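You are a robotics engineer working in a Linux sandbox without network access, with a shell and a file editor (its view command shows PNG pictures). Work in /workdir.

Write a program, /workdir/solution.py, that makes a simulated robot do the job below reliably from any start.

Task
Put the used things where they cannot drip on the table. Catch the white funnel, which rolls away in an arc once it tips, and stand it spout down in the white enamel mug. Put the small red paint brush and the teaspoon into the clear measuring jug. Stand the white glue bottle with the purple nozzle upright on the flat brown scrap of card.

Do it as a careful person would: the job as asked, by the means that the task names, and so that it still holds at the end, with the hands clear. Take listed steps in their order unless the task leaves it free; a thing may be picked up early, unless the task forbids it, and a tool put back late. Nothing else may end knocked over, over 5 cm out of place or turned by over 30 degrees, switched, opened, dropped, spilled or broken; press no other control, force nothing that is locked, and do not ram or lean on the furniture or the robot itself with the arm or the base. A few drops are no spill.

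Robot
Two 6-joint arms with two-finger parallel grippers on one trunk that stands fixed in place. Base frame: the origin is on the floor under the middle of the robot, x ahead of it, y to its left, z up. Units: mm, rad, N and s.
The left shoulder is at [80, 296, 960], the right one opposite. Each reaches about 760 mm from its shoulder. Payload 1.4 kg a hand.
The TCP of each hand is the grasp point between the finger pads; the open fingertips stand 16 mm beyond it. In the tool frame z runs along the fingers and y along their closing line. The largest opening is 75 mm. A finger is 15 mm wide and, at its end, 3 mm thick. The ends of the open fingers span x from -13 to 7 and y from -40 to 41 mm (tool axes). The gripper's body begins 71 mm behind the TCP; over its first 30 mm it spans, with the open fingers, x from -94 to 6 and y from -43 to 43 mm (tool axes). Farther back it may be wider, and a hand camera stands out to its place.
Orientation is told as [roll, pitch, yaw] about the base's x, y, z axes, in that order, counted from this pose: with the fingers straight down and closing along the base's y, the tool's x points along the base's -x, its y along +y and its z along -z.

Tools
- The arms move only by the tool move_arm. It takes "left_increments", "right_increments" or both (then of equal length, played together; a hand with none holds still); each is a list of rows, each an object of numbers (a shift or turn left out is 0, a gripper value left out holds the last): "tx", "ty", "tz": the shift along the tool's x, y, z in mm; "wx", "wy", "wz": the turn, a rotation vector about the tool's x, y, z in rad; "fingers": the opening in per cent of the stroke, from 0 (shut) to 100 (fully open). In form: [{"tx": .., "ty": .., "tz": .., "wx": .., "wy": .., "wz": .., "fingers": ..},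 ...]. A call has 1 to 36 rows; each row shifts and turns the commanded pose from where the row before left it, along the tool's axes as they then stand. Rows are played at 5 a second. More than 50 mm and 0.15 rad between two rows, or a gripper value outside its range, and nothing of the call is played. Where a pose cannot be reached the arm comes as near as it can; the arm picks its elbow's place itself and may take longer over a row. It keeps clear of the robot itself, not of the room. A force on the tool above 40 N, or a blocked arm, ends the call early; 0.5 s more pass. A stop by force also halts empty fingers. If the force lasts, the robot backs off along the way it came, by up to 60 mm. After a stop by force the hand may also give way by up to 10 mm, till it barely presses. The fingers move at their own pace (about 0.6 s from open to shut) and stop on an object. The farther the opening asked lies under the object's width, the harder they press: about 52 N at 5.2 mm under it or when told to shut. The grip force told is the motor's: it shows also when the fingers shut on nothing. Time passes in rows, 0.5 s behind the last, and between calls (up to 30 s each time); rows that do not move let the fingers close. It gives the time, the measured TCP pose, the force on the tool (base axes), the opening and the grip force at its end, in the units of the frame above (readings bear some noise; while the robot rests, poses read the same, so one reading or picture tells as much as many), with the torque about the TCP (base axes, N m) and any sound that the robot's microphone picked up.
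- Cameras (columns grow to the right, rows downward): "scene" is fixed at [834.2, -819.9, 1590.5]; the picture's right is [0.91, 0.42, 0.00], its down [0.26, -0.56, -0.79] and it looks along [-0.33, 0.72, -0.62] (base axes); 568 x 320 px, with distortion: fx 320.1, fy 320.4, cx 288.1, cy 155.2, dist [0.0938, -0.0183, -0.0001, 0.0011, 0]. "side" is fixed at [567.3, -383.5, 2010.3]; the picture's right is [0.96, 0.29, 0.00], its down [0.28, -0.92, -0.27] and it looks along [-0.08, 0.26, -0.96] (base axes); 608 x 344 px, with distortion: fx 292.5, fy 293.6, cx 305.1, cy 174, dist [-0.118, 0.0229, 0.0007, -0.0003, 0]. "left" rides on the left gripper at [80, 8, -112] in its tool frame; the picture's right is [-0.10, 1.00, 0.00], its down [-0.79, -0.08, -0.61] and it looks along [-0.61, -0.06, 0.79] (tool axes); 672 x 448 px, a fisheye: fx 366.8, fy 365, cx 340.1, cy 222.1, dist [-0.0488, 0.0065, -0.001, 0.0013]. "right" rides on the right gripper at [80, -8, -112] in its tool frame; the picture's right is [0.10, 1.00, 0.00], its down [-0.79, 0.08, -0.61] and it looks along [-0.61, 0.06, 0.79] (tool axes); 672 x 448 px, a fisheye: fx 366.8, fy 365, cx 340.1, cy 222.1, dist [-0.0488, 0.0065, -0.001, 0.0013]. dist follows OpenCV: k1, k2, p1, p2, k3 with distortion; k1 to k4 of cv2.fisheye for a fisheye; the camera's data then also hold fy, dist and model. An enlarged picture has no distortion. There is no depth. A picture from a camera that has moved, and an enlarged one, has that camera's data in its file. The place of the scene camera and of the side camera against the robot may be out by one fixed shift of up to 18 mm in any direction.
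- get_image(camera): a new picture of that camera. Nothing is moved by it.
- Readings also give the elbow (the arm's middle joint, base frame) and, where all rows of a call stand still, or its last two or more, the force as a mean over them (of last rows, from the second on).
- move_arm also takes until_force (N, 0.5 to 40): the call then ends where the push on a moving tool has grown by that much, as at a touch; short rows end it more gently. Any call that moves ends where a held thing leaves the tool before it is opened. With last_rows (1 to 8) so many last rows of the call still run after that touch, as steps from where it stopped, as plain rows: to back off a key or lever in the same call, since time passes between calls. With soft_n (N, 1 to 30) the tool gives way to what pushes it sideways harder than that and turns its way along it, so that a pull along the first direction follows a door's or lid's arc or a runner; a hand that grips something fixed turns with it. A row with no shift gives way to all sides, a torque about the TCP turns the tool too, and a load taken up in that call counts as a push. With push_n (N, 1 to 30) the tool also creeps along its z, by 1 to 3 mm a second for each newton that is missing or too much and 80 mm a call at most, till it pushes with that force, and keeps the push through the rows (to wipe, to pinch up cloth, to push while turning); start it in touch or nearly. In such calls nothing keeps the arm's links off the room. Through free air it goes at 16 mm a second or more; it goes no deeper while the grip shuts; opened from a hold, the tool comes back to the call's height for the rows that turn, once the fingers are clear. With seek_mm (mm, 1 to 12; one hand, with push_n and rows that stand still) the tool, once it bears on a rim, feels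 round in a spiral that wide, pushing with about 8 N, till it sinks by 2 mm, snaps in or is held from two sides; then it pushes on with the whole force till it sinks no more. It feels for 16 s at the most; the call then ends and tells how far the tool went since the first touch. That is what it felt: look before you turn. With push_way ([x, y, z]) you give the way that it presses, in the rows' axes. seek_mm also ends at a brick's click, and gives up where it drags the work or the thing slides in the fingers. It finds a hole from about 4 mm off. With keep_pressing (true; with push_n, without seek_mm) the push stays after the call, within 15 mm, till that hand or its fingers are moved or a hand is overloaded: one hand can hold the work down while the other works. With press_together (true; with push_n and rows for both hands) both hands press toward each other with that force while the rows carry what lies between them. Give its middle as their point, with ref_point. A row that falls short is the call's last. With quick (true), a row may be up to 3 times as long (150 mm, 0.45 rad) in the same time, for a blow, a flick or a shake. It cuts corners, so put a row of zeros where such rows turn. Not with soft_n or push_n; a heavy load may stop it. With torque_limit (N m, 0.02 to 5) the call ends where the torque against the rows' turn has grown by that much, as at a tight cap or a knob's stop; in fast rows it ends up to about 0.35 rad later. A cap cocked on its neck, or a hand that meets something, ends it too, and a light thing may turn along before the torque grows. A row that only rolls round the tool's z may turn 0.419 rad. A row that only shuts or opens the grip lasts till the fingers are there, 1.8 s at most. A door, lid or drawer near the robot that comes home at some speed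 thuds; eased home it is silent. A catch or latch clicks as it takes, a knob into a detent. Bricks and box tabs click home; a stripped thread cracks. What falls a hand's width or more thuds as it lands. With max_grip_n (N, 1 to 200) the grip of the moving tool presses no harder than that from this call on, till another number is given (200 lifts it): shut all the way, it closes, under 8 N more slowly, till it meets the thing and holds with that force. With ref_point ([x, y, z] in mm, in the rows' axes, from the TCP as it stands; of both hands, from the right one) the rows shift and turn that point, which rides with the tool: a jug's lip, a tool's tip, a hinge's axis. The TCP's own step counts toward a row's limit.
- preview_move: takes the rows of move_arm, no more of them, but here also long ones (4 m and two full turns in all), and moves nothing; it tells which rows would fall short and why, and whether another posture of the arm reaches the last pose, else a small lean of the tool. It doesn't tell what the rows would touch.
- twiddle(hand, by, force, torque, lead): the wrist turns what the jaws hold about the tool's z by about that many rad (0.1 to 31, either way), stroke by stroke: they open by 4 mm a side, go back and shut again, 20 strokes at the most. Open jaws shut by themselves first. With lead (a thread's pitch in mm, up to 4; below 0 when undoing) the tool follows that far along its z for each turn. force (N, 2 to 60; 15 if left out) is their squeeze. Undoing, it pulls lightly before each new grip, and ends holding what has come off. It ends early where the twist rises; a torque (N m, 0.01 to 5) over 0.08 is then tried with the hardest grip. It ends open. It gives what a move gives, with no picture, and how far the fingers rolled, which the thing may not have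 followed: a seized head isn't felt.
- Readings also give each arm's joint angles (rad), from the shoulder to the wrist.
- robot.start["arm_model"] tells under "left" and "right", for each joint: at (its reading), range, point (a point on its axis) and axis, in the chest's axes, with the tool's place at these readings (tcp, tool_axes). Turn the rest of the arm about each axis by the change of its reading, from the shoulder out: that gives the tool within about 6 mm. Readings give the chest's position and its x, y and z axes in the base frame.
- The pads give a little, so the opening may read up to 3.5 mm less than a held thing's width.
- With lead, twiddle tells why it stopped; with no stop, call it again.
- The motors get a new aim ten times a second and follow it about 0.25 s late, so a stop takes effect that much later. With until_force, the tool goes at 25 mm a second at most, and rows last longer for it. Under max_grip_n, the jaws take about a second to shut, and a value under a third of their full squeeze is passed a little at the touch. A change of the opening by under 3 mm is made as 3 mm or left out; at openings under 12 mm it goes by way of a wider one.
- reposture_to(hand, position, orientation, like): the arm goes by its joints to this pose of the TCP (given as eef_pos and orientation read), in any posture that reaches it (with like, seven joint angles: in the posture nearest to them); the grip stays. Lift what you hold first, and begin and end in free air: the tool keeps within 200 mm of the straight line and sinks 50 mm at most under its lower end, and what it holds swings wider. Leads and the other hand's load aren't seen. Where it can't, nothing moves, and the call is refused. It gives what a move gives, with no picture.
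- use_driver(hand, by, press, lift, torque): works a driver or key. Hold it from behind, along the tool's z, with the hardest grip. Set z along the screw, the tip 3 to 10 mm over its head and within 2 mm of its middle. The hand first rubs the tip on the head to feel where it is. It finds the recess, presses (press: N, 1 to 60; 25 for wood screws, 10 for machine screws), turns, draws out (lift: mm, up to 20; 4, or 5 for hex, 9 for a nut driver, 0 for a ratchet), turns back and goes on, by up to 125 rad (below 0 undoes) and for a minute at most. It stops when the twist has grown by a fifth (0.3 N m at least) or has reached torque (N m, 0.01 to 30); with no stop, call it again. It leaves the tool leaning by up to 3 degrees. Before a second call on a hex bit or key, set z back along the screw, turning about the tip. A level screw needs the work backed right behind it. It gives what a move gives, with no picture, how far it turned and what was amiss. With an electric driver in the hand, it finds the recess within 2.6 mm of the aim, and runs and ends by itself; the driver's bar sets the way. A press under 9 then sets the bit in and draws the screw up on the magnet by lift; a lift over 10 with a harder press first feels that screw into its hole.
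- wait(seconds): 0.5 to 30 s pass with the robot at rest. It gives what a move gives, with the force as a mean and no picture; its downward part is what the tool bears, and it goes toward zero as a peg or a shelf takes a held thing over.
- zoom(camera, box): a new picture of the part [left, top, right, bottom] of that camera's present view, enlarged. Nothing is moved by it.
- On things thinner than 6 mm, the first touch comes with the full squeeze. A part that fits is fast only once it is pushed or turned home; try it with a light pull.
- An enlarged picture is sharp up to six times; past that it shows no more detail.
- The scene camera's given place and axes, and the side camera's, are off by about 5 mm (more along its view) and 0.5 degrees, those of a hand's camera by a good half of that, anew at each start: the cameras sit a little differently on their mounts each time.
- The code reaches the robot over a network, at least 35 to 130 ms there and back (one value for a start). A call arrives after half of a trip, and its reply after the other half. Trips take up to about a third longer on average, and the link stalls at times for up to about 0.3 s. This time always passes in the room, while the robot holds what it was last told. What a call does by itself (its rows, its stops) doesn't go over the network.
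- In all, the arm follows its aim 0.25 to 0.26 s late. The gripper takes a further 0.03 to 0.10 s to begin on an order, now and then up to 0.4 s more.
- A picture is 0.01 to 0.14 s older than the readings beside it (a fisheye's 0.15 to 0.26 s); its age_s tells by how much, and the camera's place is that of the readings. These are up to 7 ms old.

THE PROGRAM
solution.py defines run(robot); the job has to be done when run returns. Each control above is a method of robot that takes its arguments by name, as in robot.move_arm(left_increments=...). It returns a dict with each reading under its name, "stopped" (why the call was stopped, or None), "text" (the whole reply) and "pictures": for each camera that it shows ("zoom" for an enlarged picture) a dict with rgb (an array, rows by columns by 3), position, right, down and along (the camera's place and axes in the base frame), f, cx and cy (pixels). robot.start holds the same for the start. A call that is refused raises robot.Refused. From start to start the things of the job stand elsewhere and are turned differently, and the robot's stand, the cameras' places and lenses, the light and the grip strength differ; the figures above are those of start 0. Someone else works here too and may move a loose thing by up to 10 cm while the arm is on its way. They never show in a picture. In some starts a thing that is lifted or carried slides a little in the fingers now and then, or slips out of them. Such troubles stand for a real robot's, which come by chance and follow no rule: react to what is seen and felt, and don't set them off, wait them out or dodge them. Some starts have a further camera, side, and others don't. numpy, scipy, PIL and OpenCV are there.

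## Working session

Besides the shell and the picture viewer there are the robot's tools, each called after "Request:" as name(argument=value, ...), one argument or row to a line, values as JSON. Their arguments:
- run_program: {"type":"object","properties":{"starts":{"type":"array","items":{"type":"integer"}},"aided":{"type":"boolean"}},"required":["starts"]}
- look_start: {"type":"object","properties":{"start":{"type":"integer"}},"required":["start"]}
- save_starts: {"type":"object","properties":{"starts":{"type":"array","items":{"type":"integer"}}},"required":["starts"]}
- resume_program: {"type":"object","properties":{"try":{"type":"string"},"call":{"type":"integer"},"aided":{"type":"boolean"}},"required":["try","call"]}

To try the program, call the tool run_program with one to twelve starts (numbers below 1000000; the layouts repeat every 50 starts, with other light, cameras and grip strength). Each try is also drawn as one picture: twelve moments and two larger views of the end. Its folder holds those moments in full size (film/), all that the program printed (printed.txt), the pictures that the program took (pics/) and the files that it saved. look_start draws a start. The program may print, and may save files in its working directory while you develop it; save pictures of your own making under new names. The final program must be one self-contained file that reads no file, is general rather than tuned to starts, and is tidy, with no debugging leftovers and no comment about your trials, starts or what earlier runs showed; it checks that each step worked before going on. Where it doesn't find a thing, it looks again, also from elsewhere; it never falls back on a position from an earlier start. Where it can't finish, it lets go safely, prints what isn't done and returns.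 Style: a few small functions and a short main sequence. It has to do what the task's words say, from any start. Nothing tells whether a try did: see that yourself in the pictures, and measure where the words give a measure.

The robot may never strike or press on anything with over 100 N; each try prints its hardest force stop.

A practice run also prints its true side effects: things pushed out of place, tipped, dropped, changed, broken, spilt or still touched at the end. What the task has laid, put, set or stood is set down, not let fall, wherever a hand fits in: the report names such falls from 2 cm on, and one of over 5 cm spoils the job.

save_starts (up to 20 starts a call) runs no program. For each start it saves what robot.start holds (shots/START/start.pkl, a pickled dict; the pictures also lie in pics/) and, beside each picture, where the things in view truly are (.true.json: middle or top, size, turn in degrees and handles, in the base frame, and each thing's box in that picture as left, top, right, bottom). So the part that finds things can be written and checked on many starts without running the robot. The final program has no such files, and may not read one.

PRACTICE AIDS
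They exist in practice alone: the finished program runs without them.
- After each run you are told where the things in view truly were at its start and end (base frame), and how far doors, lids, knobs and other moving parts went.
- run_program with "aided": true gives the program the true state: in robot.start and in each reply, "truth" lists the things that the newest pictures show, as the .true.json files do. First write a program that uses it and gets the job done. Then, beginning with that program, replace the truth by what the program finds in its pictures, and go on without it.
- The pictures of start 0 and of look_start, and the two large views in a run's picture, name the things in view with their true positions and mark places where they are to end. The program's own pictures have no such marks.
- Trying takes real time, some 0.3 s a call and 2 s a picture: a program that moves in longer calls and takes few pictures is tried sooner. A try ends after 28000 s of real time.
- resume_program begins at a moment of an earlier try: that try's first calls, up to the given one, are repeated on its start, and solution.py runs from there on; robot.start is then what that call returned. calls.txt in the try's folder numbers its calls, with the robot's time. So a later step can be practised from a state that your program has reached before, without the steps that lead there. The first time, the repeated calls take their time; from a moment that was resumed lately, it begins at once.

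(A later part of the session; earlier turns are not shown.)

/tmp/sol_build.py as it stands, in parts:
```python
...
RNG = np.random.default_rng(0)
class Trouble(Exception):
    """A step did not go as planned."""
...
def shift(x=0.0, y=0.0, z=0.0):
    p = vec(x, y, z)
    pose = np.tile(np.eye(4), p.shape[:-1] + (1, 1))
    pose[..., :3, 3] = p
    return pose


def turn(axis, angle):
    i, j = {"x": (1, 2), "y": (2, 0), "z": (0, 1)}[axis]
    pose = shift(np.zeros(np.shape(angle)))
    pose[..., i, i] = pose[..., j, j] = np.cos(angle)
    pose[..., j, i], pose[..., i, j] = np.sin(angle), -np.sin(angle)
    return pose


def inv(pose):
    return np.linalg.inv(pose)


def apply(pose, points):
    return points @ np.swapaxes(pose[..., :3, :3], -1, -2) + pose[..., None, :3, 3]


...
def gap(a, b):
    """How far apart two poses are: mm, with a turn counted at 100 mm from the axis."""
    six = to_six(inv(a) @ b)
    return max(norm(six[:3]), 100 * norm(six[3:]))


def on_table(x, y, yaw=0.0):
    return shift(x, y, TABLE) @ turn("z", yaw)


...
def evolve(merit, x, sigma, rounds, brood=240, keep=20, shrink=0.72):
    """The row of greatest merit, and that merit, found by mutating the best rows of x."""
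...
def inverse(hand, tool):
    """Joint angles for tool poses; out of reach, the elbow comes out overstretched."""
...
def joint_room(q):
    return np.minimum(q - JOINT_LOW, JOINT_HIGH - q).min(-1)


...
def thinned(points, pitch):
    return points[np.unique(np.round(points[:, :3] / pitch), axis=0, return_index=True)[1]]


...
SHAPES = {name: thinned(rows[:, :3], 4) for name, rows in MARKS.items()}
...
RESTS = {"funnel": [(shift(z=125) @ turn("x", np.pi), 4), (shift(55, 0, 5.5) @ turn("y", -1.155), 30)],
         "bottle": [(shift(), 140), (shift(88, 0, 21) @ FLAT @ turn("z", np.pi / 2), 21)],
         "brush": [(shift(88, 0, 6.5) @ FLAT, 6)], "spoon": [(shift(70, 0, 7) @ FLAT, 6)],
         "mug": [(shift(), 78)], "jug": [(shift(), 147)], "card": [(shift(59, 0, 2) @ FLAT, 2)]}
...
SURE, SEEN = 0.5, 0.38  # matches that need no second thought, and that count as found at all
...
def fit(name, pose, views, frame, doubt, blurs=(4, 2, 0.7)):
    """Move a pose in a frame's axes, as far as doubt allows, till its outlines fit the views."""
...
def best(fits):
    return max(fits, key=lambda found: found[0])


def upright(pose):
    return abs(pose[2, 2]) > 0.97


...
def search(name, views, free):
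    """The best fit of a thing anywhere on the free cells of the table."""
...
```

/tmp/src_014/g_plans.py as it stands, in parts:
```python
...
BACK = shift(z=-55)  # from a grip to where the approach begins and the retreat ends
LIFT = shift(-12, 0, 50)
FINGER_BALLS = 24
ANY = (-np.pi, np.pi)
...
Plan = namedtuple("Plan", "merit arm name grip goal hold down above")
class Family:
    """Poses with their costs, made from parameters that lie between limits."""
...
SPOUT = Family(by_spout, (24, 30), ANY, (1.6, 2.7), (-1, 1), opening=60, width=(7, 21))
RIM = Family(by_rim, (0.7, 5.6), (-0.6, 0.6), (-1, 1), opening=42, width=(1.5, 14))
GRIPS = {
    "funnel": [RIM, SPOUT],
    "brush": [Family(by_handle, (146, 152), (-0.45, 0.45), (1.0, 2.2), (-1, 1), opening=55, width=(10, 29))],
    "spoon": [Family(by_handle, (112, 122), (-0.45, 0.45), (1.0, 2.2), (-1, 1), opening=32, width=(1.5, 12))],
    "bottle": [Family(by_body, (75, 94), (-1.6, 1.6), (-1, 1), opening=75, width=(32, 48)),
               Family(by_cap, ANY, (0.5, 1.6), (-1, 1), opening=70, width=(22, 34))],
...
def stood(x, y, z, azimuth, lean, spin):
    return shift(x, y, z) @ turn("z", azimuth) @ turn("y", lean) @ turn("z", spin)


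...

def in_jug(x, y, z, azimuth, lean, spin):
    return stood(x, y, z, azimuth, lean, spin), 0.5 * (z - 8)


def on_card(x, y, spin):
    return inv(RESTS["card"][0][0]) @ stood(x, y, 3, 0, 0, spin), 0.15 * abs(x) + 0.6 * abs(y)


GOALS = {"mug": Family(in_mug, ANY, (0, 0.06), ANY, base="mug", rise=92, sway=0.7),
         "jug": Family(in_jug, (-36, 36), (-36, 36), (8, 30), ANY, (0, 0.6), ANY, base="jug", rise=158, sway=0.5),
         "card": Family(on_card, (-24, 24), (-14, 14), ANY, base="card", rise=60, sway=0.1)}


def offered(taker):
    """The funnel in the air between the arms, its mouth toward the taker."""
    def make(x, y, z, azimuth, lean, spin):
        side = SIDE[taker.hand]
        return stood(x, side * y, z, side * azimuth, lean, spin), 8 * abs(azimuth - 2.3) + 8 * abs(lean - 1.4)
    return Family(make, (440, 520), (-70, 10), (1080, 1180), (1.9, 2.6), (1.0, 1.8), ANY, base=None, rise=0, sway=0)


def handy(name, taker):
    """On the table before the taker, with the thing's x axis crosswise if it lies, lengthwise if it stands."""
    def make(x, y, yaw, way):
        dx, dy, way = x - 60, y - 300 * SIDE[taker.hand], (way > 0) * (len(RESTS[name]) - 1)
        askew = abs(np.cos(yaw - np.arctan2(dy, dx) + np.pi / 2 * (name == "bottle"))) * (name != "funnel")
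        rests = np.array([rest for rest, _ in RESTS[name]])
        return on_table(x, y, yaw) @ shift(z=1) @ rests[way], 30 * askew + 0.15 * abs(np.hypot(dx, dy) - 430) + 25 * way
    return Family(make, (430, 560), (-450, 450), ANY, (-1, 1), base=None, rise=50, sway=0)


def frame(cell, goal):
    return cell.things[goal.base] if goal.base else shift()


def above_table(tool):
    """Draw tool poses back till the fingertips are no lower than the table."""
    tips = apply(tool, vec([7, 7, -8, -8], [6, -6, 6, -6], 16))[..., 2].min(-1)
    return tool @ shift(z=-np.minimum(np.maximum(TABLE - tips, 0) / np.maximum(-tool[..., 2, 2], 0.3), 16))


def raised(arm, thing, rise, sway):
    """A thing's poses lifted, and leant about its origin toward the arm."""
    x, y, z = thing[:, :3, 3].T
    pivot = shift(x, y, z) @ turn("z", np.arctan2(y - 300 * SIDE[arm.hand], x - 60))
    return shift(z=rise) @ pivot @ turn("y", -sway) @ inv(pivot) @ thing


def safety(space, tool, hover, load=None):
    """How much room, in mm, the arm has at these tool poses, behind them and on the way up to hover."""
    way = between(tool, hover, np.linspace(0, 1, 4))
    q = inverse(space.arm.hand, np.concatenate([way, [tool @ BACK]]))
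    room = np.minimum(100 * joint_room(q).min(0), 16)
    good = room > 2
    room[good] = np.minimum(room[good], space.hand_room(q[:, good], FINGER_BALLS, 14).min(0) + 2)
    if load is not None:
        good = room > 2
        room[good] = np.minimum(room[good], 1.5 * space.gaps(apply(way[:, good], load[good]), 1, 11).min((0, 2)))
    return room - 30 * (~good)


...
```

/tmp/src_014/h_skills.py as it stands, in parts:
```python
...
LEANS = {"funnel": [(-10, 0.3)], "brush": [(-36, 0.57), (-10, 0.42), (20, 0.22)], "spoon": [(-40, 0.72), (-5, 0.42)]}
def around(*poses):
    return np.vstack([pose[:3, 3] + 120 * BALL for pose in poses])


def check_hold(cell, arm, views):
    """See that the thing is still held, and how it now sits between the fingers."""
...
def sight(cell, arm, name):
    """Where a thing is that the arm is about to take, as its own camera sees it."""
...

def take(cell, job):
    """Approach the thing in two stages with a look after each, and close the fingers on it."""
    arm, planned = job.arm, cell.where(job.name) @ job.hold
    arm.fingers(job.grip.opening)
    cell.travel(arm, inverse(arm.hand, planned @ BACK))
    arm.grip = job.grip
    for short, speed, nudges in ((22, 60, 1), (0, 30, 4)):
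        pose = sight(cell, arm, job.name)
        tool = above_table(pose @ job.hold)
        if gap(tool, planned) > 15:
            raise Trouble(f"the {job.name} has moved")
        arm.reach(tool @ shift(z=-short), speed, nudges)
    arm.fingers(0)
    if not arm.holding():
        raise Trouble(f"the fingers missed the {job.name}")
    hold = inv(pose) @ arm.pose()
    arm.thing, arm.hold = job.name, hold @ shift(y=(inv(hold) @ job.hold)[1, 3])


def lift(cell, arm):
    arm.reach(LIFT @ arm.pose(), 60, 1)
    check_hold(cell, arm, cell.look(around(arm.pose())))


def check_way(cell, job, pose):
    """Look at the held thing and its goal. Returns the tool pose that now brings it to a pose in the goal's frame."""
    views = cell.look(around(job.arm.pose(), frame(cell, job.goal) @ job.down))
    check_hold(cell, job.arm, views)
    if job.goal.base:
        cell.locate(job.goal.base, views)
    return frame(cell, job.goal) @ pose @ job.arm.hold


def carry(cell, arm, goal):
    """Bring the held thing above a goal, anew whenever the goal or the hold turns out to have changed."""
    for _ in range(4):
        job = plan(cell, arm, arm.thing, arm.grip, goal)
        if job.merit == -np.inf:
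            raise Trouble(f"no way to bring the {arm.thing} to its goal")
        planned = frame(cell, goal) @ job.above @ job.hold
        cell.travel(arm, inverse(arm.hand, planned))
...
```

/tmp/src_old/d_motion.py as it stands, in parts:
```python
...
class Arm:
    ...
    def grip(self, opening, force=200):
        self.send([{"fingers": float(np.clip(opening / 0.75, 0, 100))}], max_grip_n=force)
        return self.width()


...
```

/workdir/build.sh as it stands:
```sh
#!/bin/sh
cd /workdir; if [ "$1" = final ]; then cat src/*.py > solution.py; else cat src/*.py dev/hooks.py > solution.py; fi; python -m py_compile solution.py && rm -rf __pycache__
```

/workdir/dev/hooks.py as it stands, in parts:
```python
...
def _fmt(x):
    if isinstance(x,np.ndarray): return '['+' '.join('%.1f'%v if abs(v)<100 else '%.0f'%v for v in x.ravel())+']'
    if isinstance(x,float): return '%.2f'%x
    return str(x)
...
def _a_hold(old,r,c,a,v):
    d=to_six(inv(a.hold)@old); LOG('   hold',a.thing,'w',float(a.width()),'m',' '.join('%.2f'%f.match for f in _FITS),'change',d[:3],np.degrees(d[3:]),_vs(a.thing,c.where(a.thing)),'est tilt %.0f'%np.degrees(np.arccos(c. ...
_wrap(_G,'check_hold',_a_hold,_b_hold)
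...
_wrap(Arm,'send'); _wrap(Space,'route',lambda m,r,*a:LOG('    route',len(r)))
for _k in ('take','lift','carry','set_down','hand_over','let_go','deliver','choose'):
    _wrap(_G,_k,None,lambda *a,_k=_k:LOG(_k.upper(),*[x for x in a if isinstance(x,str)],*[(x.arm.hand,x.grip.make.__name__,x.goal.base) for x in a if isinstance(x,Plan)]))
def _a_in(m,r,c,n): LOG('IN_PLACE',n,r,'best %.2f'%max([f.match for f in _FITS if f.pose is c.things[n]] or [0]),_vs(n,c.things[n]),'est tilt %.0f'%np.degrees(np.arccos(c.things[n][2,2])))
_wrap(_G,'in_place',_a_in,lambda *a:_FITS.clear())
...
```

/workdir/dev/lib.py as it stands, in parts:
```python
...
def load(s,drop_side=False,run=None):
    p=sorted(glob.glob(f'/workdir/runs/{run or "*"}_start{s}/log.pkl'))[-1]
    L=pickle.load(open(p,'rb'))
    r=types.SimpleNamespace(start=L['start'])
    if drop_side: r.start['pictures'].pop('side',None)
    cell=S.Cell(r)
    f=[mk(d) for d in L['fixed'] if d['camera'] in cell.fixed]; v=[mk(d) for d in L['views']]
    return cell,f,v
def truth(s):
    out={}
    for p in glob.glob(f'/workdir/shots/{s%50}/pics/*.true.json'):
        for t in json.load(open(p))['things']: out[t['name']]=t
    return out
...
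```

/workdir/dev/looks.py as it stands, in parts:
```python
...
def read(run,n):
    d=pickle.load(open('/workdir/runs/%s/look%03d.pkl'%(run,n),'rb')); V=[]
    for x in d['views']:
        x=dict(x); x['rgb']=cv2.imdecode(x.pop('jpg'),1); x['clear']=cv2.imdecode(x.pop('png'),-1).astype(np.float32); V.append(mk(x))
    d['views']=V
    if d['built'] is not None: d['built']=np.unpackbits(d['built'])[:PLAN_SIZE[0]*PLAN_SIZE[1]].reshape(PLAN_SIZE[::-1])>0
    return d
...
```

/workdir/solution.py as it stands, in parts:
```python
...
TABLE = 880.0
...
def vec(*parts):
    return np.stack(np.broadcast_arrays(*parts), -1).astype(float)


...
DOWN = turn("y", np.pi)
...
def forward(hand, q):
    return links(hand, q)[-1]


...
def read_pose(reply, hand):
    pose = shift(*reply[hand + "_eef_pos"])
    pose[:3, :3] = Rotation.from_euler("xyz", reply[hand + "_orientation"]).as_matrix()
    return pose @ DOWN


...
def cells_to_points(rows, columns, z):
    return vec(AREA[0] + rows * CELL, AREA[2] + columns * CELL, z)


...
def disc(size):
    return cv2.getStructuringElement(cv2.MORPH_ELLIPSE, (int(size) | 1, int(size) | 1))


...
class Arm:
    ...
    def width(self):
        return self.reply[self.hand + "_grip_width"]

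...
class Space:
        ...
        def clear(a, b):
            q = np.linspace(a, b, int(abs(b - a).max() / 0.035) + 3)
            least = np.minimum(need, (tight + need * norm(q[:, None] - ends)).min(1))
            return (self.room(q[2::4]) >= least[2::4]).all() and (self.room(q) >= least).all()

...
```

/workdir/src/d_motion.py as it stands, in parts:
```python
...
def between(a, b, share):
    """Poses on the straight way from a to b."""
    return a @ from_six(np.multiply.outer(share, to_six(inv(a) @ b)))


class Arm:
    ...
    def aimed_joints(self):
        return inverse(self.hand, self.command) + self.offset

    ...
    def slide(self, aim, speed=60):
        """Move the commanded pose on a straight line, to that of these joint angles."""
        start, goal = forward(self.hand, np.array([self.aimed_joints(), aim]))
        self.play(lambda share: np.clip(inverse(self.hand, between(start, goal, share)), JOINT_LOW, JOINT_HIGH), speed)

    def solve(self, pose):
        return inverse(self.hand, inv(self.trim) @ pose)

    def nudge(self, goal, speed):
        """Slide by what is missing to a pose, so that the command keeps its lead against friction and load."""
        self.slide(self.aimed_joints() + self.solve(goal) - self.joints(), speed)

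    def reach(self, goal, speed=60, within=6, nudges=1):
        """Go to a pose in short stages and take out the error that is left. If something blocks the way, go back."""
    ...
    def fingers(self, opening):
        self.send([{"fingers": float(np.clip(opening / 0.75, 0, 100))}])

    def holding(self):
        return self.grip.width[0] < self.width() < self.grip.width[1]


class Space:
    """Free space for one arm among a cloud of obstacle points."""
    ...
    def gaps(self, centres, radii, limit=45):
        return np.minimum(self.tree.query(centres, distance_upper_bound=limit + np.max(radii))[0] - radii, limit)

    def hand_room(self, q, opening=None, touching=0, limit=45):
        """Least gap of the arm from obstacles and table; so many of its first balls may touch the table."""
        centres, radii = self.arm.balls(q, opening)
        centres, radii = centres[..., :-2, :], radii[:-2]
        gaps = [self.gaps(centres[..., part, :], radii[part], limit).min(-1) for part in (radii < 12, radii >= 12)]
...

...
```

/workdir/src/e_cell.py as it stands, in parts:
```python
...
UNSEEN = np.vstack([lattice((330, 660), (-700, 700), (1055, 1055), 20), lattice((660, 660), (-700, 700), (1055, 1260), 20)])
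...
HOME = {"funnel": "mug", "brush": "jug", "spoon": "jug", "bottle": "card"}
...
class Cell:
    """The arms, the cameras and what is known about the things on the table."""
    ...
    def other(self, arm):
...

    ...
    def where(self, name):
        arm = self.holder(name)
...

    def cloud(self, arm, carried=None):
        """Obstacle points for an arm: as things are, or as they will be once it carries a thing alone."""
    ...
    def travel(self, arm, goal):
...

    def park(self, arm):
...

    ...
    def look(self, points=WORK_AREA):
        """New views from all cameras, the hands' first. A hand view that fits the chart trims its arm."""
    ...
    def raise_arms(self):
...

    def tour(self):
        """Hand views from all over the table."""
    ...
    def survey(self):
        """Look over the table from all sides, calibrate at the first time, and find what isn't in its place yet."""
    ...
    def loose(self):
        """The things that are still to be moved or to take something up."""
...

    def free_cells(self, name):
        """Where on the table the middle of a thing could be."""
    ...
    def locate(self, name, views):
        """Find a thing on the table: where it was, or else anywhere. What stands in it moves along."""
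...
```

```bash
cd /workdir && python - <<'EOF'
def sub(path, old, new):
    s=open(path).read(); assert s.count(old)==1,(path,old,s.count(old)); open(path,'w').write(s.replace(old,new))
P='src/g_plans.py'
sub(P,'''def in_jug(x, y, z, azimuth, lean, spin):
    return stood(x, y, z, azimuth, lean, spin), 0.5 * (z - 8)
''','''def in_jug(x, y, z, azimuth, lean, spin):
    return stood(x, y, z, azimuth, lean, spin), 0.4 * (z - 8) + np.maximum(z - 20, 0)


def against_far_wall(offset, z, azimuth, lean, spin):
    pose, cost = in_jug(offset * np.cos(azimuth), offset * np.sin(azimuth), z, azimuth, lean, spin)
    return pose, cost + 3 * abs(azimuth) + 0.15 * (25 - offset) + 4 * abs(np.sin(spin))
''')
sub(P,'''GOALS = {"mug": Family(in_mug, ANY, (0, 0.06), ANY, base="mug", rise=92, sway=0.7),
         "jug": Family(in_jug, (-36, 36), (-36, 36), (8, 30), ANY, (0, 0.6), ANY, base="jug", rise=158, sway=0.5),
         "card": Family(on_card, (-24, 24), (-14, 14), ANY, base="card", rise=60, sway=0.1)}
''','''GOALS = {
    "funnel": Family(in_mug, ANY, (0, 0.06), ANY, base="mug", rise=92, sway=0.7),
    "brush": Family(against_far_wall, (-25, 25), (8, 30), (-2, 2), (0.12, 0.45), ANY, base="jug", rise=158, sway=0.6),
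    "spoon": Family(in_jug, (-36, 36), (-36, 36), (8, 36), ANY, (0, 0.6), ANY, base="jug", rise=158, sway=0.6),
    "bottle": Family(on_card, (-24, 24), (-14, 14), ANY, base="card", rise=60, sway=0.1),
}
''')
sub(P,'''    def make(x, y, yaw, way):''','''    def make(x, y, z, yaw, way):''')
sub(P,'''        return on_table(x, y, yaw) @ shift(z=1) @ rests[way], 30 * askew + 0.15 * abs(np.hypot(dx, dy) - 430) + 25 * way
    return Family(make, (430, 560), (-450, 450), ANY, (-1, 1), base=None, rise=50, sway=0)


def frame(cell, goal):
    return cell.things[goal.base] if goal.base else shift()
''','''        cost = 30 * askew + 0.15 * abs(np.hypot(dx, dy) - 430) + 25 * way + 1.5 * (z - 1)
        return on_table(x, y, yaw) @ shift(z=z) @ rests[way], cost
    return Family(make, (430, 560), (-450, 450), (1, 22), ANY, (-1, 1), base=None, rise=50, sway=0)


def frame(cell, goal):
    """The frame in which a goal is given; how a round vessel is turned doesn't count."""
    pose = cell.things[goal.base] if goal.base else shift()
    return shift(*pose[:3, 3]) if upright(pose) else pose
''')
s=open(P).read()
a=s.index('def safety(')
s=s[:a]+'''def safety(space, grip, tool, hover, load=None):
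    """How much room, in mm, the arm has: shut on the way from these tool poses up to hover, open on the way back."""
    way = between(tool, hover, np.linspace(0, 1, 4))
    q = inverse(space.arm.hand, np.concatenate([way, [tool, tool @ BACK]]))
    room = np.minimum(100 * joint_room(q).min(0), 16)
    for part, opening in ((q[:4], np.mean(grip.width)), (q[4:], grip.opening)):
        good = room > 2
        room[good] = np.minimum(room[good], space.hand_room(part[:, good], opening, FINGER_BALLS, 14).min(0) + 2)
    if load is not None:
        good = room > 2
        room[good] = np.minimum(room[good], 1.5 * space.gaps(apply(way[:, good], load[good]), 1, 11).min((0, 2)))
    return room - 30 * (~good)


def plan(cell, arm, name, grip, goal):
    """The best way to take a thing, unless it is held already, and to bring it to a goal. No way has merit -inf."""
    pose, base, count, points = cell.where(name), frame(cell, goal), len(grip.low), thinned(SHAPES[name], 11)
    here, there = Space(arm, cell.cloud(arm)), Space(arm, cell.cloud(arm, name))

    def weigh(x):
        (hold, cost), (down, extra) = grip(x[:, :count]), goal(x[:, count:-1])
        room, sway = np.full((2, len(x)), 16.0), np.clip(x[:, -1], 0, 1) * goal.sway
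        if arm.thing:
            hold, cost = np.array([arm.hold] * len(x)), 0
        else:
            tool = above_table(pose @ hold)
            hold, room[0] = inv(pose) @ tool, safety(here, grip, tool, LIFT @ tool)
        above, good = raised(arm, base @ down, goal.rise, sway), room[0] > 2
        room[1] = -200
        room[1, good] = safety(there, grip, (base @ down @ hold)[good], (above @ hold)[good], apply(inv(hold[good]), points))
        merit = (room + 5 * np.minimum(room - 5, 0)).sum(0) - cost - extra - 5 * sway
        return merit, room.min(0), hold, down, inv(base) @ above

    x = evolve(lambda x: weigh(x)[0], RNG.uniform(size=(2000, count + len(goal.low) + 1)), 0.16, 10, 200)[0]
    merit, room, *poses = (column[0] for column in weigh(x[None]))
    return Plan(merit if room > 3 else -np.inf, arm, name, grip, goal, *poses)


def choose(cell, name, give_up=False):
    """A plan that brings a thing to its place; else one that hands it over, or lays it where it is easier to take."""
    near, holder = cell.arms["left" if cell.things[HOME[name]][1, 3] > 0 else "right"], cell.holder(name)
    ways = [(holder, holder.grip)] if holder else list(product(cell.arms.values(), GRIPS[name]))
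    stages = [[(arm, grip, GOALS[name]) for arm, grip in ways],
              [(arm, grip, offered(near)) for arm, grip in ways if grip is SPOUT and arm is not near],
              [(arm, grip, handy(name, cell.other(near) if name == "funnel" else near)) for arm, grip in ways]]
    job = Plan(-np.inf, *[None] * 7)
    for options in stages[2 * give_up:]:
        job = best([job] + [plan(cell, arm, name, grip, goal) for arm, grip, goal in options])
        if job.merit > -15 * (cell.laid[name] + bool(holder)):
            break
    if job.merit == -np.inf:
        raise Trouble(f"no way to move the {name}")
    return job
'''
open(P,'w').write(s)

H='src/h_skills.py'
s=open(H).read()
a=s.index('def take(')
s=s[:a]+'''def take(cell, job):
    """Approach the thing in two stages with a look after each, and close the fingers on it."""
    arm, planned = job.arm, cell.where(job.name) @ job.hold
    arm.fingers(job.grip.opening)
    cell.travel(arm, inverse(arm.hand, planned @ BACK))
    arm.grip = job.grip
    for short, speed, within, nudges in ((22, 60, 3, 1), (0, 30, 2, 3)):
        pose = sight(cell, arm, job.name)
        tool = above_table(pose @ job.hold)
        if gap(tool, planned) > 15:
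            raise Trouble(f"the {job.name} has moved")
        arm.reach(tool @ shift(z=-short), speed, within, nudges)
    arm.fingers(0)
    if not arm.holding():
        raise Trouble(f"the fingers missed the {job.name}")
    hold = inv(pose) @ arm.pose()
    arm.thing, arm.hold = job.name, hold @ shift(y=(inv(hold) @ job.hold)[1, 3])


def pick_up(cell, name):
    job = choose(cell, name)
    take(cell, job)
    job.arm.reach(LIFT @ job.arm.pose())
    check_hold(cell, job.arm, cell.look(around(job.arm.pose())))


def check_way(cell, job, pose):
    """Look at the held thing and its goal. Returns the tool pose that now brings it to a pose in the goal's frame."""
    views = cell.look(around(job.arm.pose(), frame(cell, job.goal) @ job.down))
    check_hold(cell, job.arm, views)
    if job.goal.base:
        cell.locate(job.goal.base, views)
    return frame(cell, job.goal) @ pose @ job.arm.hold


def carry(cell, name, give_up=False):
    """Bring the held thing above its next goal, anew whenever the goal or the hold turns out to have changed."""
    for _ in range(4):
        job = choose(cell, name, give_up)
        planned = frame(cell, job.goal) @ job.above @ job.hold
        cell.travel(job.arm, inverse(job.arm.hand, planned))
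        job.arm.reach(planned)
        if gap(check_way(cell, job, job.above), planned) < 12:
            return job
    raise Trouble(f"the {name} does not keep still")


def let_go(arm):
    """Open the fingers and draw back along them."""
    grip, arm.grip, arm.thing = arm.grip, None, None
    arm.fingers(grip.opening)
    arm.slide(arm.solve(arm.pose() @ BACK))


def set_down(cell, job):
    """Lower the thing, rest its weight and let go. Outside the deep jug there is a last look just before it lands."""
    arm, hover, tool = job.arm, job.arm.aimed_joints(), frame(cell, job.goal) @ job.down @ job.arm.hold
    try:
        above = frame(cell, job.goal) @ job.above @ arm.hold
        arm.reach(above)
        arm.reach(between(tool, above, 20 / job.goal.rise))
        if job.goal.base != "jug":
            planned, tool = tool, check_way(cell, job, job.down)
            if gap(tool, planned) > 25:
                raise Trouble(f"the {job.name} or its goal has moved")
    except Trouble:
        arm.slide(hover)
        raise
    arm.nudge(shift(z=6) @ tool, 30)
    arm.nudge(tool, 30)
    arm.slide(arm.solve(shift(z=-3) @ tool), 30)
    cell.things[job.name] = frame(cell, job.goal) @ job.down
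    let_go(arm)
    cell.park(arm)


def hand_over(cell, giver):
    """The other arm takes the offered funnel by its rim."""
    job = plan(cell, cell.other(giver), giver.thing, RIM, GOALS[giver.thing])
    if job.merit == -np.inf:
        raise Trouble(f"no way to hand the {job.name} over")
    take(cell, job)
    let_go(giver)
    cell.park(giver)
    check_hold(cell, job.arm, cell.look(around(job.arm.pose())))


def in_place(cell, name, lost=False):
    """Whether a thing that has left the hand is seen in its place. If not, it is looked for on the table."""
    home = cell.things[HOME[name]]
    views = cell.look() + cell.tour() if lost else cell.look(around(home))
    if name == "bottle":
        cell.locate(name, views)
        foot = (RESTS["card"][0][0] @ inv(home) @ cell.things[name])[:2, 3]
        return upright(cell.things[name]) and (abs(foot) < (45, 28)).all()
    poses = [home @ turn("z", azimuth) @ stood(x, 0, 5, 0, lean, 0)
             for azimuth in np.arange(12) * np.pi / 6 for x, lean in LEANS[name]]
    found = best(fit(name, pose, views, pose @ shift(z=80), (9, 9, 4, 0.12, 0.12, 0.4)) for pose in poses)
    if found.match < SURE:
        stray = search(name, views if lost else cell.look(), cell.free_cells(name))
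        if stray.match > max(found.match, 0.45):
            cell.things[name] = stray.pose
            return False
    cell.things[name] = found.pose
    return found.match > 0.2


def free_hands(cell):
    """Open and park the hands that hold nothing, and look for what has slipped out of them."""
    for arm in cell.arms.values():
        if not (arm.thing and arm.holding()):
            lost = arm.thing
            if lost:
                cell.things.pop(lost, None)
            if arm.grip:
                let_go(arm)
            cell.park(arm)
            if lost and in_place(cell, lost, True):
                cell.done.add(lost)


def update(cell):
    """Find the things again: from where the arms are parked, else from all sides."""
    try:
        if cell.fixtures is UNSEEN:
            return cell.survey()
        views = cell.look()
        for name in cell.loose():
            cell.locate(name, views)
    except Trouble:
        cell.survey()


def deliver(cell, name):
    """One go at a thing: to its place, into the other hand, or to where it is easier to take."""
    free_hands(cell)
    if name in cell.done:
        return
    if not cell.holder(name):
        update(cell)
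        pick_up(cell, name)
    job = carry(cell, name)
    if not job.goal.rise:
        return hand_over(cell, job.arm)
    set_down(cell, job)
    if job.goal is not GOALS[name]:
        cell.laid[name] += 1
    elif in_place(cell, name):
        cell.done.add(name)


def give_up(cell, name):
    """Get a thing that can't be delivered out of the hand and back onto the table."""
    free_hands(cell)
    if cell.holder(name):
        set_down(cell, carry(cell, name, True))


def attempt(step, cell, name):
    try:
        step(cell, name)
    except (Trouble, cell.robot.Refused) as trouble:
        print(f"{name}: {trouble}")


def run(robot):
    cell = Cell(robot)
    cell.raise_arms()
    for name in HOME:
        for step in [deliver] * 9 + [give_up] * 3:
            if name not in cell.done:
                attempt(step, cell, name)
    for name in HOME:
        if name not in cell.done:
            print(f"Not done: the {name} is not in its place.")
'''
open(H,'w').write(s)
sub('dev/hooks.py',"for _k in ('take','lift','carry',","for _k in ('take','pick_up','give_up','carry',")
s=open('dev/hooks.py').read()
s=s.replace("np.arccos(c.where(a.thing)[2,2])","np.arccos(np.clip(c.where(a.thing)[2,2],-1,1))").replace("np.arccos(c.things[n][2,2])","np.arccos(np.clip(c.things[n][2,2],-1,1))").replace("def _a_in(m,r,c,n):","def _a_in(m,r,c,n,*x):")
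open('dev/hooks.py','w').write(s)
EOF
./build.sh && echo ok
```

```text
ok
```

```bash
cd /workdir && cat > dev/x_spoon.py <<'EOF'

_dump=lambda *a:None
def _tr(c):
    _TRUTH.clear(); c.robot.get_image(camera='scene'); t=_TRUTH.get('teaspoon')
    return t
def _run(robot):
    c=Cell(robot); c.raise_arms(); c.survey(); arm=c.arms['right']; rng=np.random.default_rng(int(c.things['spoon'][0,3]*10)); out=open('x.txt','w')
    for k in range(26):
        try:
            h=rng.choice([95,105,115,124,131]); lean=rng.choice([0.9,1.15,1.4,1.57,1.9]); side=rng.choice([0,0,0,0.3,-0.3]); flip=rng.choice([-1,1]); force=rng.choice([200,200,12])
            g=Family(by_handle,(h,h+.01),(side,side+.001),(lean,lean+.001),(flip,flip*1.01),opening=32,width=(-1,14))
            job=plan(c,arm,'spoon',g,handy('spoon',arm))
            if job.merit==-np.inf:
                g=Family(by_handle,(h,h+.01),(-.3,.3),(1,2.1),(-1,1),opening=32,width=(-1,14)); job=plan(c,arm,'spoon',g,handy('spoon',arm))
                if job.merit==-np.inf: continue
            t0=_tr(c); robot.move_arm(right_increments=[{'fingers':43}],max_grip_n=float(force))
            take(c,job); w=arm.width(); t1=_tr(c); T=arm.pose(); bias=(arm.command-read_pose(arm.reply,'right'))[:3,3]
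            tips=apply(T,vec([7,7,-8,-8],[6,-6,6,-6],16))[:,2]-TABLE
            arm.reach(LIFT@arm.pose()); 
            try: check_hold(c,arm,c.look(around(arm.pose())))
            except Trouble: pass
            t2=_tr(c); H=job.hold
            f=lambda t:'%d/%.0f'%(t['tilt'],t['foot_top_z'][0]-880) if t else '--'
            ok=t2 and t2['foot_top_z'][0]>890
            print('OK  ' if ok else 'MISS','h',h,'lean %.2f side %.2f'%(np.arccos(-H[2,2]),np.arctan2(-H[1,2],-H[0,2])),'wedge->bowl' if H[2,0]>0 else 'cam->bowl  ','F',force,'w %.1f %.1f'%(w,arm.width()),'tilt/low',f(t0),f(t1),f(t2),'tips',_fmt(tips),'lead',_fmt(bias),'m %.2f'%max([x.match for x in _FITS] or [0]),file=out,flush=True)
            if ok:
                job=plan(c,arm,'spoon',g,handy('spoon',arm))
                if job.merit>-np.inf:
                    c.travel(arm,inverse('right',job.above@job.hold)); tool=job.down@arm.hold; arm.reach(tool,60,4,1); c.things['spoon']=job.down
                else: arm.slide(arm.solve(inv(LIFT)@arm.pose()))
                let_go(arm)
                c.things['spoon']=on_table(*c.things['spoon'][:2,3],np.arctan2(*-c.things['spoon'][1::-1,2]))@shift(-70)@RESTS['spoon'][0][0]
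                c.locate('spoon',c.look(around(c.things['spoon'])))
            else:
                let_go(arm); c.park(arm); c.locate('spoon',c.look())
        except Trouble as e:
            print('trouble',e,file=out,flush=True)
            try:
                if arm.grip: let_go(arm)
                c.park(arm); c.locate('spoon',c.look())
            except Trouble as e: print('trouble2',e,file=out,flush=True)
EOF
cat src/*.py dev/hooks.py dev/x_spoon.py > solution.py; python -m py_compile solution.py; python - <<'EOF'
import sys; sys.path.insert(0,'/workdir/dev')
from lib import *
print(RESTS['spoon'][0][0].round(2))
for s in range(50):
    t=truth(s).get('teaspoon')
    if t: print(s,np.round(t['centre'][:2]),t['yaw'],end=' | ')
EOF
```

```text
[[ 0.  0. -1. 70.]
 [ 0.  1.  0.  0.]
 [ 1.  0.  0.  7.]
 [ 0.  0.  0.  1.]]
0 [ 414. -131.] 118.0 | 1 [481.  38.] 85.0 | 2 [580. -37.] 21.0 | 3 [ 516. -125.] -25.0 | 4 [ 429. -305.] -2.0 | 5 [403. -59.] -47.0 | 6 [ 557. -121.] -59.0 | 7 [422. -29.] -99.0 | 8 [ 515. -121.] 1.0 | 9 [ 575. -123.] -110.0 | 10 [ 479. -172.] -171.0 | 11 [551. -71.] -8.0 | 12 [376. -20.] -107.0 | 13 [539. -92.] -60.0 | 14 [431. -66.] -171.0 | 15 [ 460. -110.] -33.0 | 16 [444. -56.] -20.0 | 17 [414. -58.] 76.0 | 18 [426. -98.] 114.0 | 19 [ 565. -150.] 68.0 | 20 [454.  67.] -112.0 | 21 [583. -74.] -172.0 | 22 [455. -95.] 51.0 | 23 [ 481. -233.] 173.0 | 24 [399. -81.] 103.0 | 25 [431.  39.] 95.0 | 26 [526.  31.] 171.0 | 27 [ 565. -237.] -24.0 | 28 [ 503. -139.] -154.0 | 29 [500. -62.] -144.0 | 30 [395. -43.] -111.0 | 31 [ 498. -204.] -71.0 | 32 [455.   9.] -6.0 | 33 [ 359. -107.] 77.0 | 34 [432. -17.] 179.0 | 35 [411. -26.] 115.0 | 36 [481.  -1.] 85.0 | 37 [533. -78.] -133.0 | 38 [437. -72.] -73.0 | 39 [ 497. -145.] 84.0 | 40 [ 448. -146.] 15.0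 | 41 [597. -50.] -144.0 | 42 [ 511. -176.] -30.0 | 43 [494. -59.] 0.0 | 44 [ 408. -163.] 71.0 | 45 [391.  33.] 131.0 | 46 [ 437. -193.] 11.0 | 47 [ 433. -132.] -152.0 | 48 [ 420. -140.] -141.0 | 49 [ 581. -189.] -42.0 | 
```

Request:
run_program(
  starts=[0,23,44,39],
  aided=true,
)

```text
start 0: the program ran to its end; ended at 84 s after 52 calls; force stops 0; side effects: none; picture: runs/015_start0/film.png
truly, at the start (base frame, mm): funnel middle [595.0, -95.0, 942.0], turned -54.0 degrees; enamel mug middle [624.0, 219.0, 920.0], turned 32.0 degrees; paint brush middle [488.0, -423.0, 887.0], turned 99.0 degrees; measuring jug middle [689.0, -387.0, 952.0], turned -26.0 degrees; teaspoon middle [414.0, -131.0, 887.0], turned 118.0 degrees; glue bottle middle [436.0, 322.0, 967.0], turned -177.0 degrees; scrap card middle [729.0, 40.0, 881.0], turned -90.0 degrees; sanding block middle [480.0, -700.0, 895.0], turned -90.0 degrees
truly, at the end (base frame, mm): funnel middle [595.0, -95.0, 942.0], turned -54.0 degrees; enamel mug middle [624.0, 219.0, 920.0], turned 32.0 degrees; paint brush middle [488.0, -423.0, 887.0], turned 99.0 degrees; measuring jug middle [689.0, -387.0, 952.0], turned -26.0 degrees; teaspoon middle [414.0, -131.0, 887.0], turned 118.0 degrees; glue bottle middle [436.0, 322.0, 967.0], turned -177.0 degrees; scrap card middle [729.0, 40.0, 881.0], turned -90.0 degrees
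truly, parts that move: cooler latch turns from 0 (shut) to 90 (open) degrees: -0 at the start, -0 to -0 on the way, -0 at the end; tool case clasp turns from 0 (shut) to 75 (open) degrees: 0 at the start, 0 to 0 on the way, 0 at the end; tool case lid turns from 0 (shut) to 105 (open) degrees: -0 at the start, -0 to -0 on the way, -0 at the end; plain end carrying handle turns from 0 (shut) to 168 (open) degrees: -0 at the start, -0 to -0 on the way, -0 at the end

start 23: the program ran to its end; ended at 191 s after 154 calls; force stops 0; side effects: none; picture: runs/015_start23/film.png
truly, at the start (base frame, mm): funnel middle [575.0, -95.0, 942.0], turned -103.0 degrees; enamel mug middle [608.0, 300.0, 920.0], turned -97.0 degrees; paint brush middle [442.0, -420.0, 887.0], turned -66.0 degrees; measuring jug middle [676.0, -268.0, 952.0], turned -178.0 degrees; teaspoon middle [481.0, -233.0, 887.0], turned 173.0 degrees; glue bottle middle [476.0, 222.0, 967.0], turned 70.0 degrees; scrap card middle [729.0, 90.0, 881.0], turned -90.0 degrees; sanding block middle [480.0, -650.0, 895.0], turned -90.0 degrees
truly, at the end (base frame, mm): funnel middle [575.0, -95.0, 942.0], turned -103.0 degrees; enamel mug middle [608.0, 300.0, 920.0], turned -97.0 degrees; paint brush middle [442.0, -420.0, 887.0], turned -66.0 degrees; measuring jug middle [676.0, -269.0, 952.0], turned -178.0 degrees; teaspoon middle [478.0, -248.0, 887.0], turned 169.0 degrees; glue bottle middle [476.0, 222.0, 967.0], turned 70.0 degrees; scrap card middle [729.0, 90.0, 881.0], turned -90.0 degrees
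truly, parts that move: cooler latch turns from 0 (shut) to 90 (open) degrees: -0 at the start, -0 to -0 on the way, -0 at the end; tool case clasp turns from 0 (shut) to 75 (open) degrees: 0 at the start, 0 to 0 on the way, 0 at the end; plain end carrying handle turns from 0 (shut) to 168 (open) degrees: -0 at the start, -0 to -0 on the way, -0 at the end; tool case lid turns from 0 (shut) to 105 (open) degrees: -0 at the start, -0 to -0 on the way, -0 at the end

start 44: the program ran to its end; ended at 430 s after 385 calls; force stops 0; side effects: none; picture: runs/015_start44/film.png
truly, at the start (base frame, mm): funnel middle [569.0, -155.0, 942.0], turned -1.0 degrees; enamel mug middle [621.0, 258.0, 920.0], turned -178.0 degrees; paint brush middle [412.0, -384.0, 887.0], turned -99.0 degrees; measuring jug middle [529.0, -444.0, 952.0], turned 91.0 degrees; teaspoon middle [408.0, -163.0, 887.0], turned 71.0 degrees; glue bottle middle [433.0, 141.0, 967.0], turned 15.0 degrees; scrap card middle [729.0, 40.0, 881.0], turned -90.0 degrees; sanding block middle [480.0, -700.0, 895.0], turned -90.0 degrees
truly, at the end (base frame, mm): funnel middle [569.0, -155.0, 942.0], turned -1.0 degrees; enamel mug middle [621.0, 258.0, 920.0], turned -178.0 degrees; paint brush middle [412.0, -384.0, 887.0], turned -99.0 degrees; measuring jug middle [529.0, -444.0, 952.0], turned 91.0 degrees; teaspoon middle [479.0, -148.0, 887.0], turned -78.0 degrees; glue bottle middle [433.0, 141.0, 967.0], turned 15.0 degrees; scrap card middle [729.0, 40.0, 881.0], turned -90.0 degrees
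truly, parts that move: cooler latch turns from 0 (shut) to 90 (open) degrees: -0 at the start, -0 to -0 on the way, -0 at the end; tool case clasp turns from 0 (shut) to 75 (open) degrees: 0 at the start, 0 to 0 on the way, 0 at the end; tool case lid turns from 0 (shut) to 105 (open) degrees: -0 at the start, -0 to -0 on the way, -0 at the end; plain end carrying handle turns from 0 (shut) to 168 (open) degrees: -0 at the start, -0 to -0 on the way, -0 at the end

start 39: the program ran to its end; ended at 203 s after 167 calls; force stops 0; side effects: none; picture: runs/015_start39/film.png
truly, at the start (base frame, mm): funnel middle [629.0, -148.0, 942.0], turned 112.0 degrees; enamel mug middle [510.0, 192.0, 920.0], turned -5.0 degrees; paint brush middle [434.0, -452.0, 887.0], turned -52.0 degrees; measuring jug middle [650.0, -354.0, 952.0], turned 3.0 degrees; teaspoon middle [497.0, -145.0, 887.0], turned 84.0 degrees; glue bottle middle [494.0, 282.0, 967.0], turned 11.0 degrees; scrap card middle [729.0, 40.0, 881.0], turned -90.0 degrees; sanding block middle [480.0, -700.0, 895.0], turned -90.0 degrees
truly, at the end (base frame, mm): funnel middle [629.0, -148.0, 942.0], turned 112.0 degrees; enamel mug middle [510.0, 192.0, 920.0], turned -5.0 degrees; paint brush middle [434.0, -452.0, 887.0], turned -52.0 degrees; measuring jug middle [650.0, -354.0, 952.0], turned 3.0 degrees; teaspoon middle [450.0, -182.0, 887.0], turned 40.0 degrees; glue bottle middle [494.0, 282.0, 967.0], turned 11.0 degrees; scrap card middle [729.0, 40.0, 881.0], turned -90.0 degrees
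truly, parts that move: cooler latch turns from 0 (shut) to 90 (open) degrees: -0 at the start, -0 to -0 on the way, -0 at the end; tool case clasp turns from 0 (shut) to 75 (open) degrees: 0 at the start, 0 to 0 on the way, 0 at the end; plain end carrying handle turns from 0 (shut) to 168 (open) degrees: -0 at the start, -0 to -0 on the way, -0 at the end; tool case lid turns from 0 (shut) to 105 (open) degrees: -0 at the start, -0 to -0 on the way, -0 at the end
```

```bash
cd /workdir && for s in 0 23 44 39; do echo == $s; cat runs/015_start$s/x.txt; done; tail -5 runs/015_start0/log.txt | cut -c1-200
```

```text
== 0
== 23
MISS h 131 lean 2.10 side -0.23 cam->bowl   F 12 w 0.0 0.0 tilt/low 0/0 6/-2 5/-1 tips [2.0 4.5 9.7 12.3] lead [-5.7 -5.8 -15.8] m 0.59
MISS h 131 lean 2.10 side -0.23 cam->bowl   F 200 w 0.0 0.0 tilt/low 5/-1 13/-3 13/-3 tips [-0.0 2.5 7.9 10.5] lead [-3.1 -5.5 -15.4] m 0.64
== 44
OK   h 131 lean 1.26 side -0.11 wedge->bowl F 12 w 1.9 1.9 tilt/low 0/0 82/-11 82/43 tips [3.5 2.3 8.2 7.0] lead [-4.2 1.6 -10.2] m 0.34
MISS h 131 lean 1.19 side -0.17 wedge->bowl F 200 w 0.0 0.0 tilt/low 13/-3 8/-3 5/-1 tips [3.9 2.1 9.6 7.8] lead [-8.4 0.3 -17.3] m 0.41
OK   h 131 lean 1.12 side -0.14 wedge->bowl F 12 w 1.9 1.9 tilt/low 5/-1 82/-11 82/39 tips [2.6 1.3 9.3 8.0] lead [-9.0 0.5 -15.4] m 0.27
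OK   h 131 lean 1.18 side -0.13 wedge->bowl F 12 w 1.9 1.9 tilt/low 13/-3 81/-10 81/40 tips [1.3 -0.2 6.9 5.4] lead [0.4 -1.7 -4.3] m 0.30
MISS h 131 lean 2.10 side -0.23 cam->bowl   F 200 w 0.0 0.0 tilt/low 13/-3 6/-2 13/-3 tips [2.1 4.9 9.5 12.3] lead [-5.7 -1.8 -18.4] m 0.49
MISS h 131 lean 1.17 side -0.22 wedge->bowl F 200 w 0.0 0.0 tilt/low 13/-3 6/-2 3/-1 tips [3.7 1.1 9.4 6.8] lead [0.8 -4.3 -14.7] m 0.41
MISS h 131 lean 1.14 side -0.15 wedge->bowl F 200 w 0.0 0.0 tilt/low 3/-1 5/-1 5/-1 tips [4.2 2.4 10.5 8.7] lead [1.9 -0.8 -3.1] m 0.43
== 39
OK   h 131 lean 1.00 side -0.10 wedge->bowl F 12 w 8.0 8.0 tilt/low 0/0 1/0 2/48 tips [2.6 1.5 10.7 9.6] lead [-2.6 3.1 -6.3] m 0.48
trouble the right arm stopped: stopped in row 14 (right hand): the held thing left the tool; the commanded pose is now the measured one
MISS h 131 lean 1.28 side -0.11 wedge->bowl F 200 w 0.0 0.0 tilt/low 18/-4 7/-2 0/0 tips [3.4 2.7 7.9 7.2] lead [-10.7 8.8 -20.3] m 0.43
  84   78    locate bottle 0.58 first 0.58 false 0.00 [439 321 955] err [3.2 -1.3 0.5] true tilt 0 yaw -177.0 low 0
  84   89    locate brush 0.64  [484 -416 887] err [-3.3 0.7 -0.5] true tilt 0 yaw 99.0 low 0
  84   96    locate spoon 0.55 first 0.55 false 0.36 [409 -120 887] err [1.5 -1.5 -0.6] true tilt 0 yaw 118.0 low 0
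  84  100    locate card 0.64  [729 39.9 882] err [-0.3 -0.4 1.4] true tilt 0 yaw -90.0 low 0
  84  124 END
```

```bash
cd /workdir && python - <<'EOF'
def sub(path, old, new):
    s=open(path).read(); assert s.count(old)==1,(path,old,s.count(old)); open(path,'w').write(s.replace(old,new))
P='src/g_plans.py'
s=open(P).read()
a=s.index('def safety('); b=s.index('def plan(')
s=s[:a]+'''def safety(grip, empty, laden, tool, hover, load=None):
    """How much room, in mm, an arm has: laden between these tool poses and hover, empty on the way straight back."""
    way = between(tool, hover, np.linspace(0, 1, 4))
    q = inverse(laden.arm.hand, np.concatenate([way, [tool, tool @ BACK]]))
    room = np.minimum(100 * joint_room(q).min(0), 16)
    for space, part, opening in ((empty, q[4:], grip.opening), (laden, q[:4], np.mean(grip.width))):
        good = room > 2
        room[good] = np.minimum(room[good], space.hand_room(part[:, good], opening, FINGER_BALLS, 14).min(0) + 2)
    if load is not None:
        good = room > 2
        room[good] = np.minimum(room[good], 1.5 * laden.gaps(apply(way[:, good], load[good]), 1, 11).min((0, 2)))
    return room - 30 * (~good)


'''+s[b:]
s=s.replace("safety(here, grip, tool, LIFT @ tool)","safety(grip, here, there, tool, LIFT @ tool)")
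s=s.replace('''        room[1, good] = safety(there, grip, (base @ down @ hold)[good], (above @ hold)[good], apply(inv(hold[good]), points))
''','''        room[1, good] = safety(grip, there, there, (base @ down @ hold)[good], (above @ hold)[good],
                               apply(inv(hold[good]), points))
''')
open(P,'w').write(s)
EOF
sed -i 's/h=rng.choice(\[95,105,115,124,131\])/h=rng.choice([85,95,105,115,122])/' dev/x_spoon.py
cat src/*.py dev/hooks.py dev/x_spoon.py > solution.py; python -m py_compile solution.py
cat > dev/t_x.py <<'EOF'
from looks import *
def cell_from(run,n):
    d=read(run,n); c=load(0)[0]; c.things=dict(d['things']); c.done=set(d['done']); c.built=d['built']
    rows, columns = np.nonzero(c.built[::6, ::6] & ~(cv2.erode(c.built.astype(np.uint8), disc(15))[::6, ::6] > 0))
    c.fixtures = np.vstack([cells_to_points(6 * rows, 6 * columns, z) for z in np.arange(TABLE, TABLE + 370, 10)])
    for h,a in c.arms.items():
        x=d['arms'][h]; a.offset=x['offset']; a.mount=x['mount']; a.thing=x['thing']; a.hold=x['hold']
        P=forward(h,x['joints']-a.offset); a.command=P; R=Rotation.from_matrix((P@inv(DOWN))[:3,:3]).as_euler('xyz')
        a.reply={h+'_eef_pos':P[:3,3],h+'_orientation':R,h+'_grip_width':x['width']}; a.trim=x['pose']@inv(forward(h,x['joints']))
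        if a.thing: a.grip=[g for g in GRIPS[a.thing] if g.width[0]<x['width']<g.width[1]][0]
    return c,d
def show(c,r):
    print(r.name,r.arm.hand,r.grip.make.__name__,r.goal.base or r.goal.rise,'%.1f'%r.merit,'tool z',(c.where(r.name)@r.hold)[:3,2].round(2),(frame(c,r.goal)@r.down@r.hold)[:3,2].round(2),'down',r.down[:3,3].round(),r.down[:3,2].round(2))
if __name__=='__main__':
    c,d=cell_from('014_start23',3)
    for n in HOME: t=time.time(); show(c,choose(c,n)); print(time.time()-t)
EOF
python dev/t_x.py
```

```text
funnel right by_spout 0 32.0 tool z [ 0.86 -0.01 -0.5 ] [ 0.19  0.93 -0.32] down [ 459.  -69. 1140.] [-0.66  0.74  0.17]
2.229835271835327
brush right by_handle jug 26.2 tool z [ 0.17 -0.36 -0.92] [ 0.86 -0.04 -0.5 ] down [10. -0.  9.] [ 0.12 -0.    0.99]
1.7104215621948242
spoon right by_handle 50 24.8 tool z [ 0.54 -0.1  -0.84] [-0.15  0.53 -0.84] down [ 486. -214.  888.] [-0.35  0.94  0.  ]
2.2105178833007812
bottle left by_cap card 25.8 tool z [ 0.95  0.24 -0.21] [ 0.97 -0.09 -0.21] down [ 1. -0. 59.] [1. 0. 0.]
2.21492862701416
```

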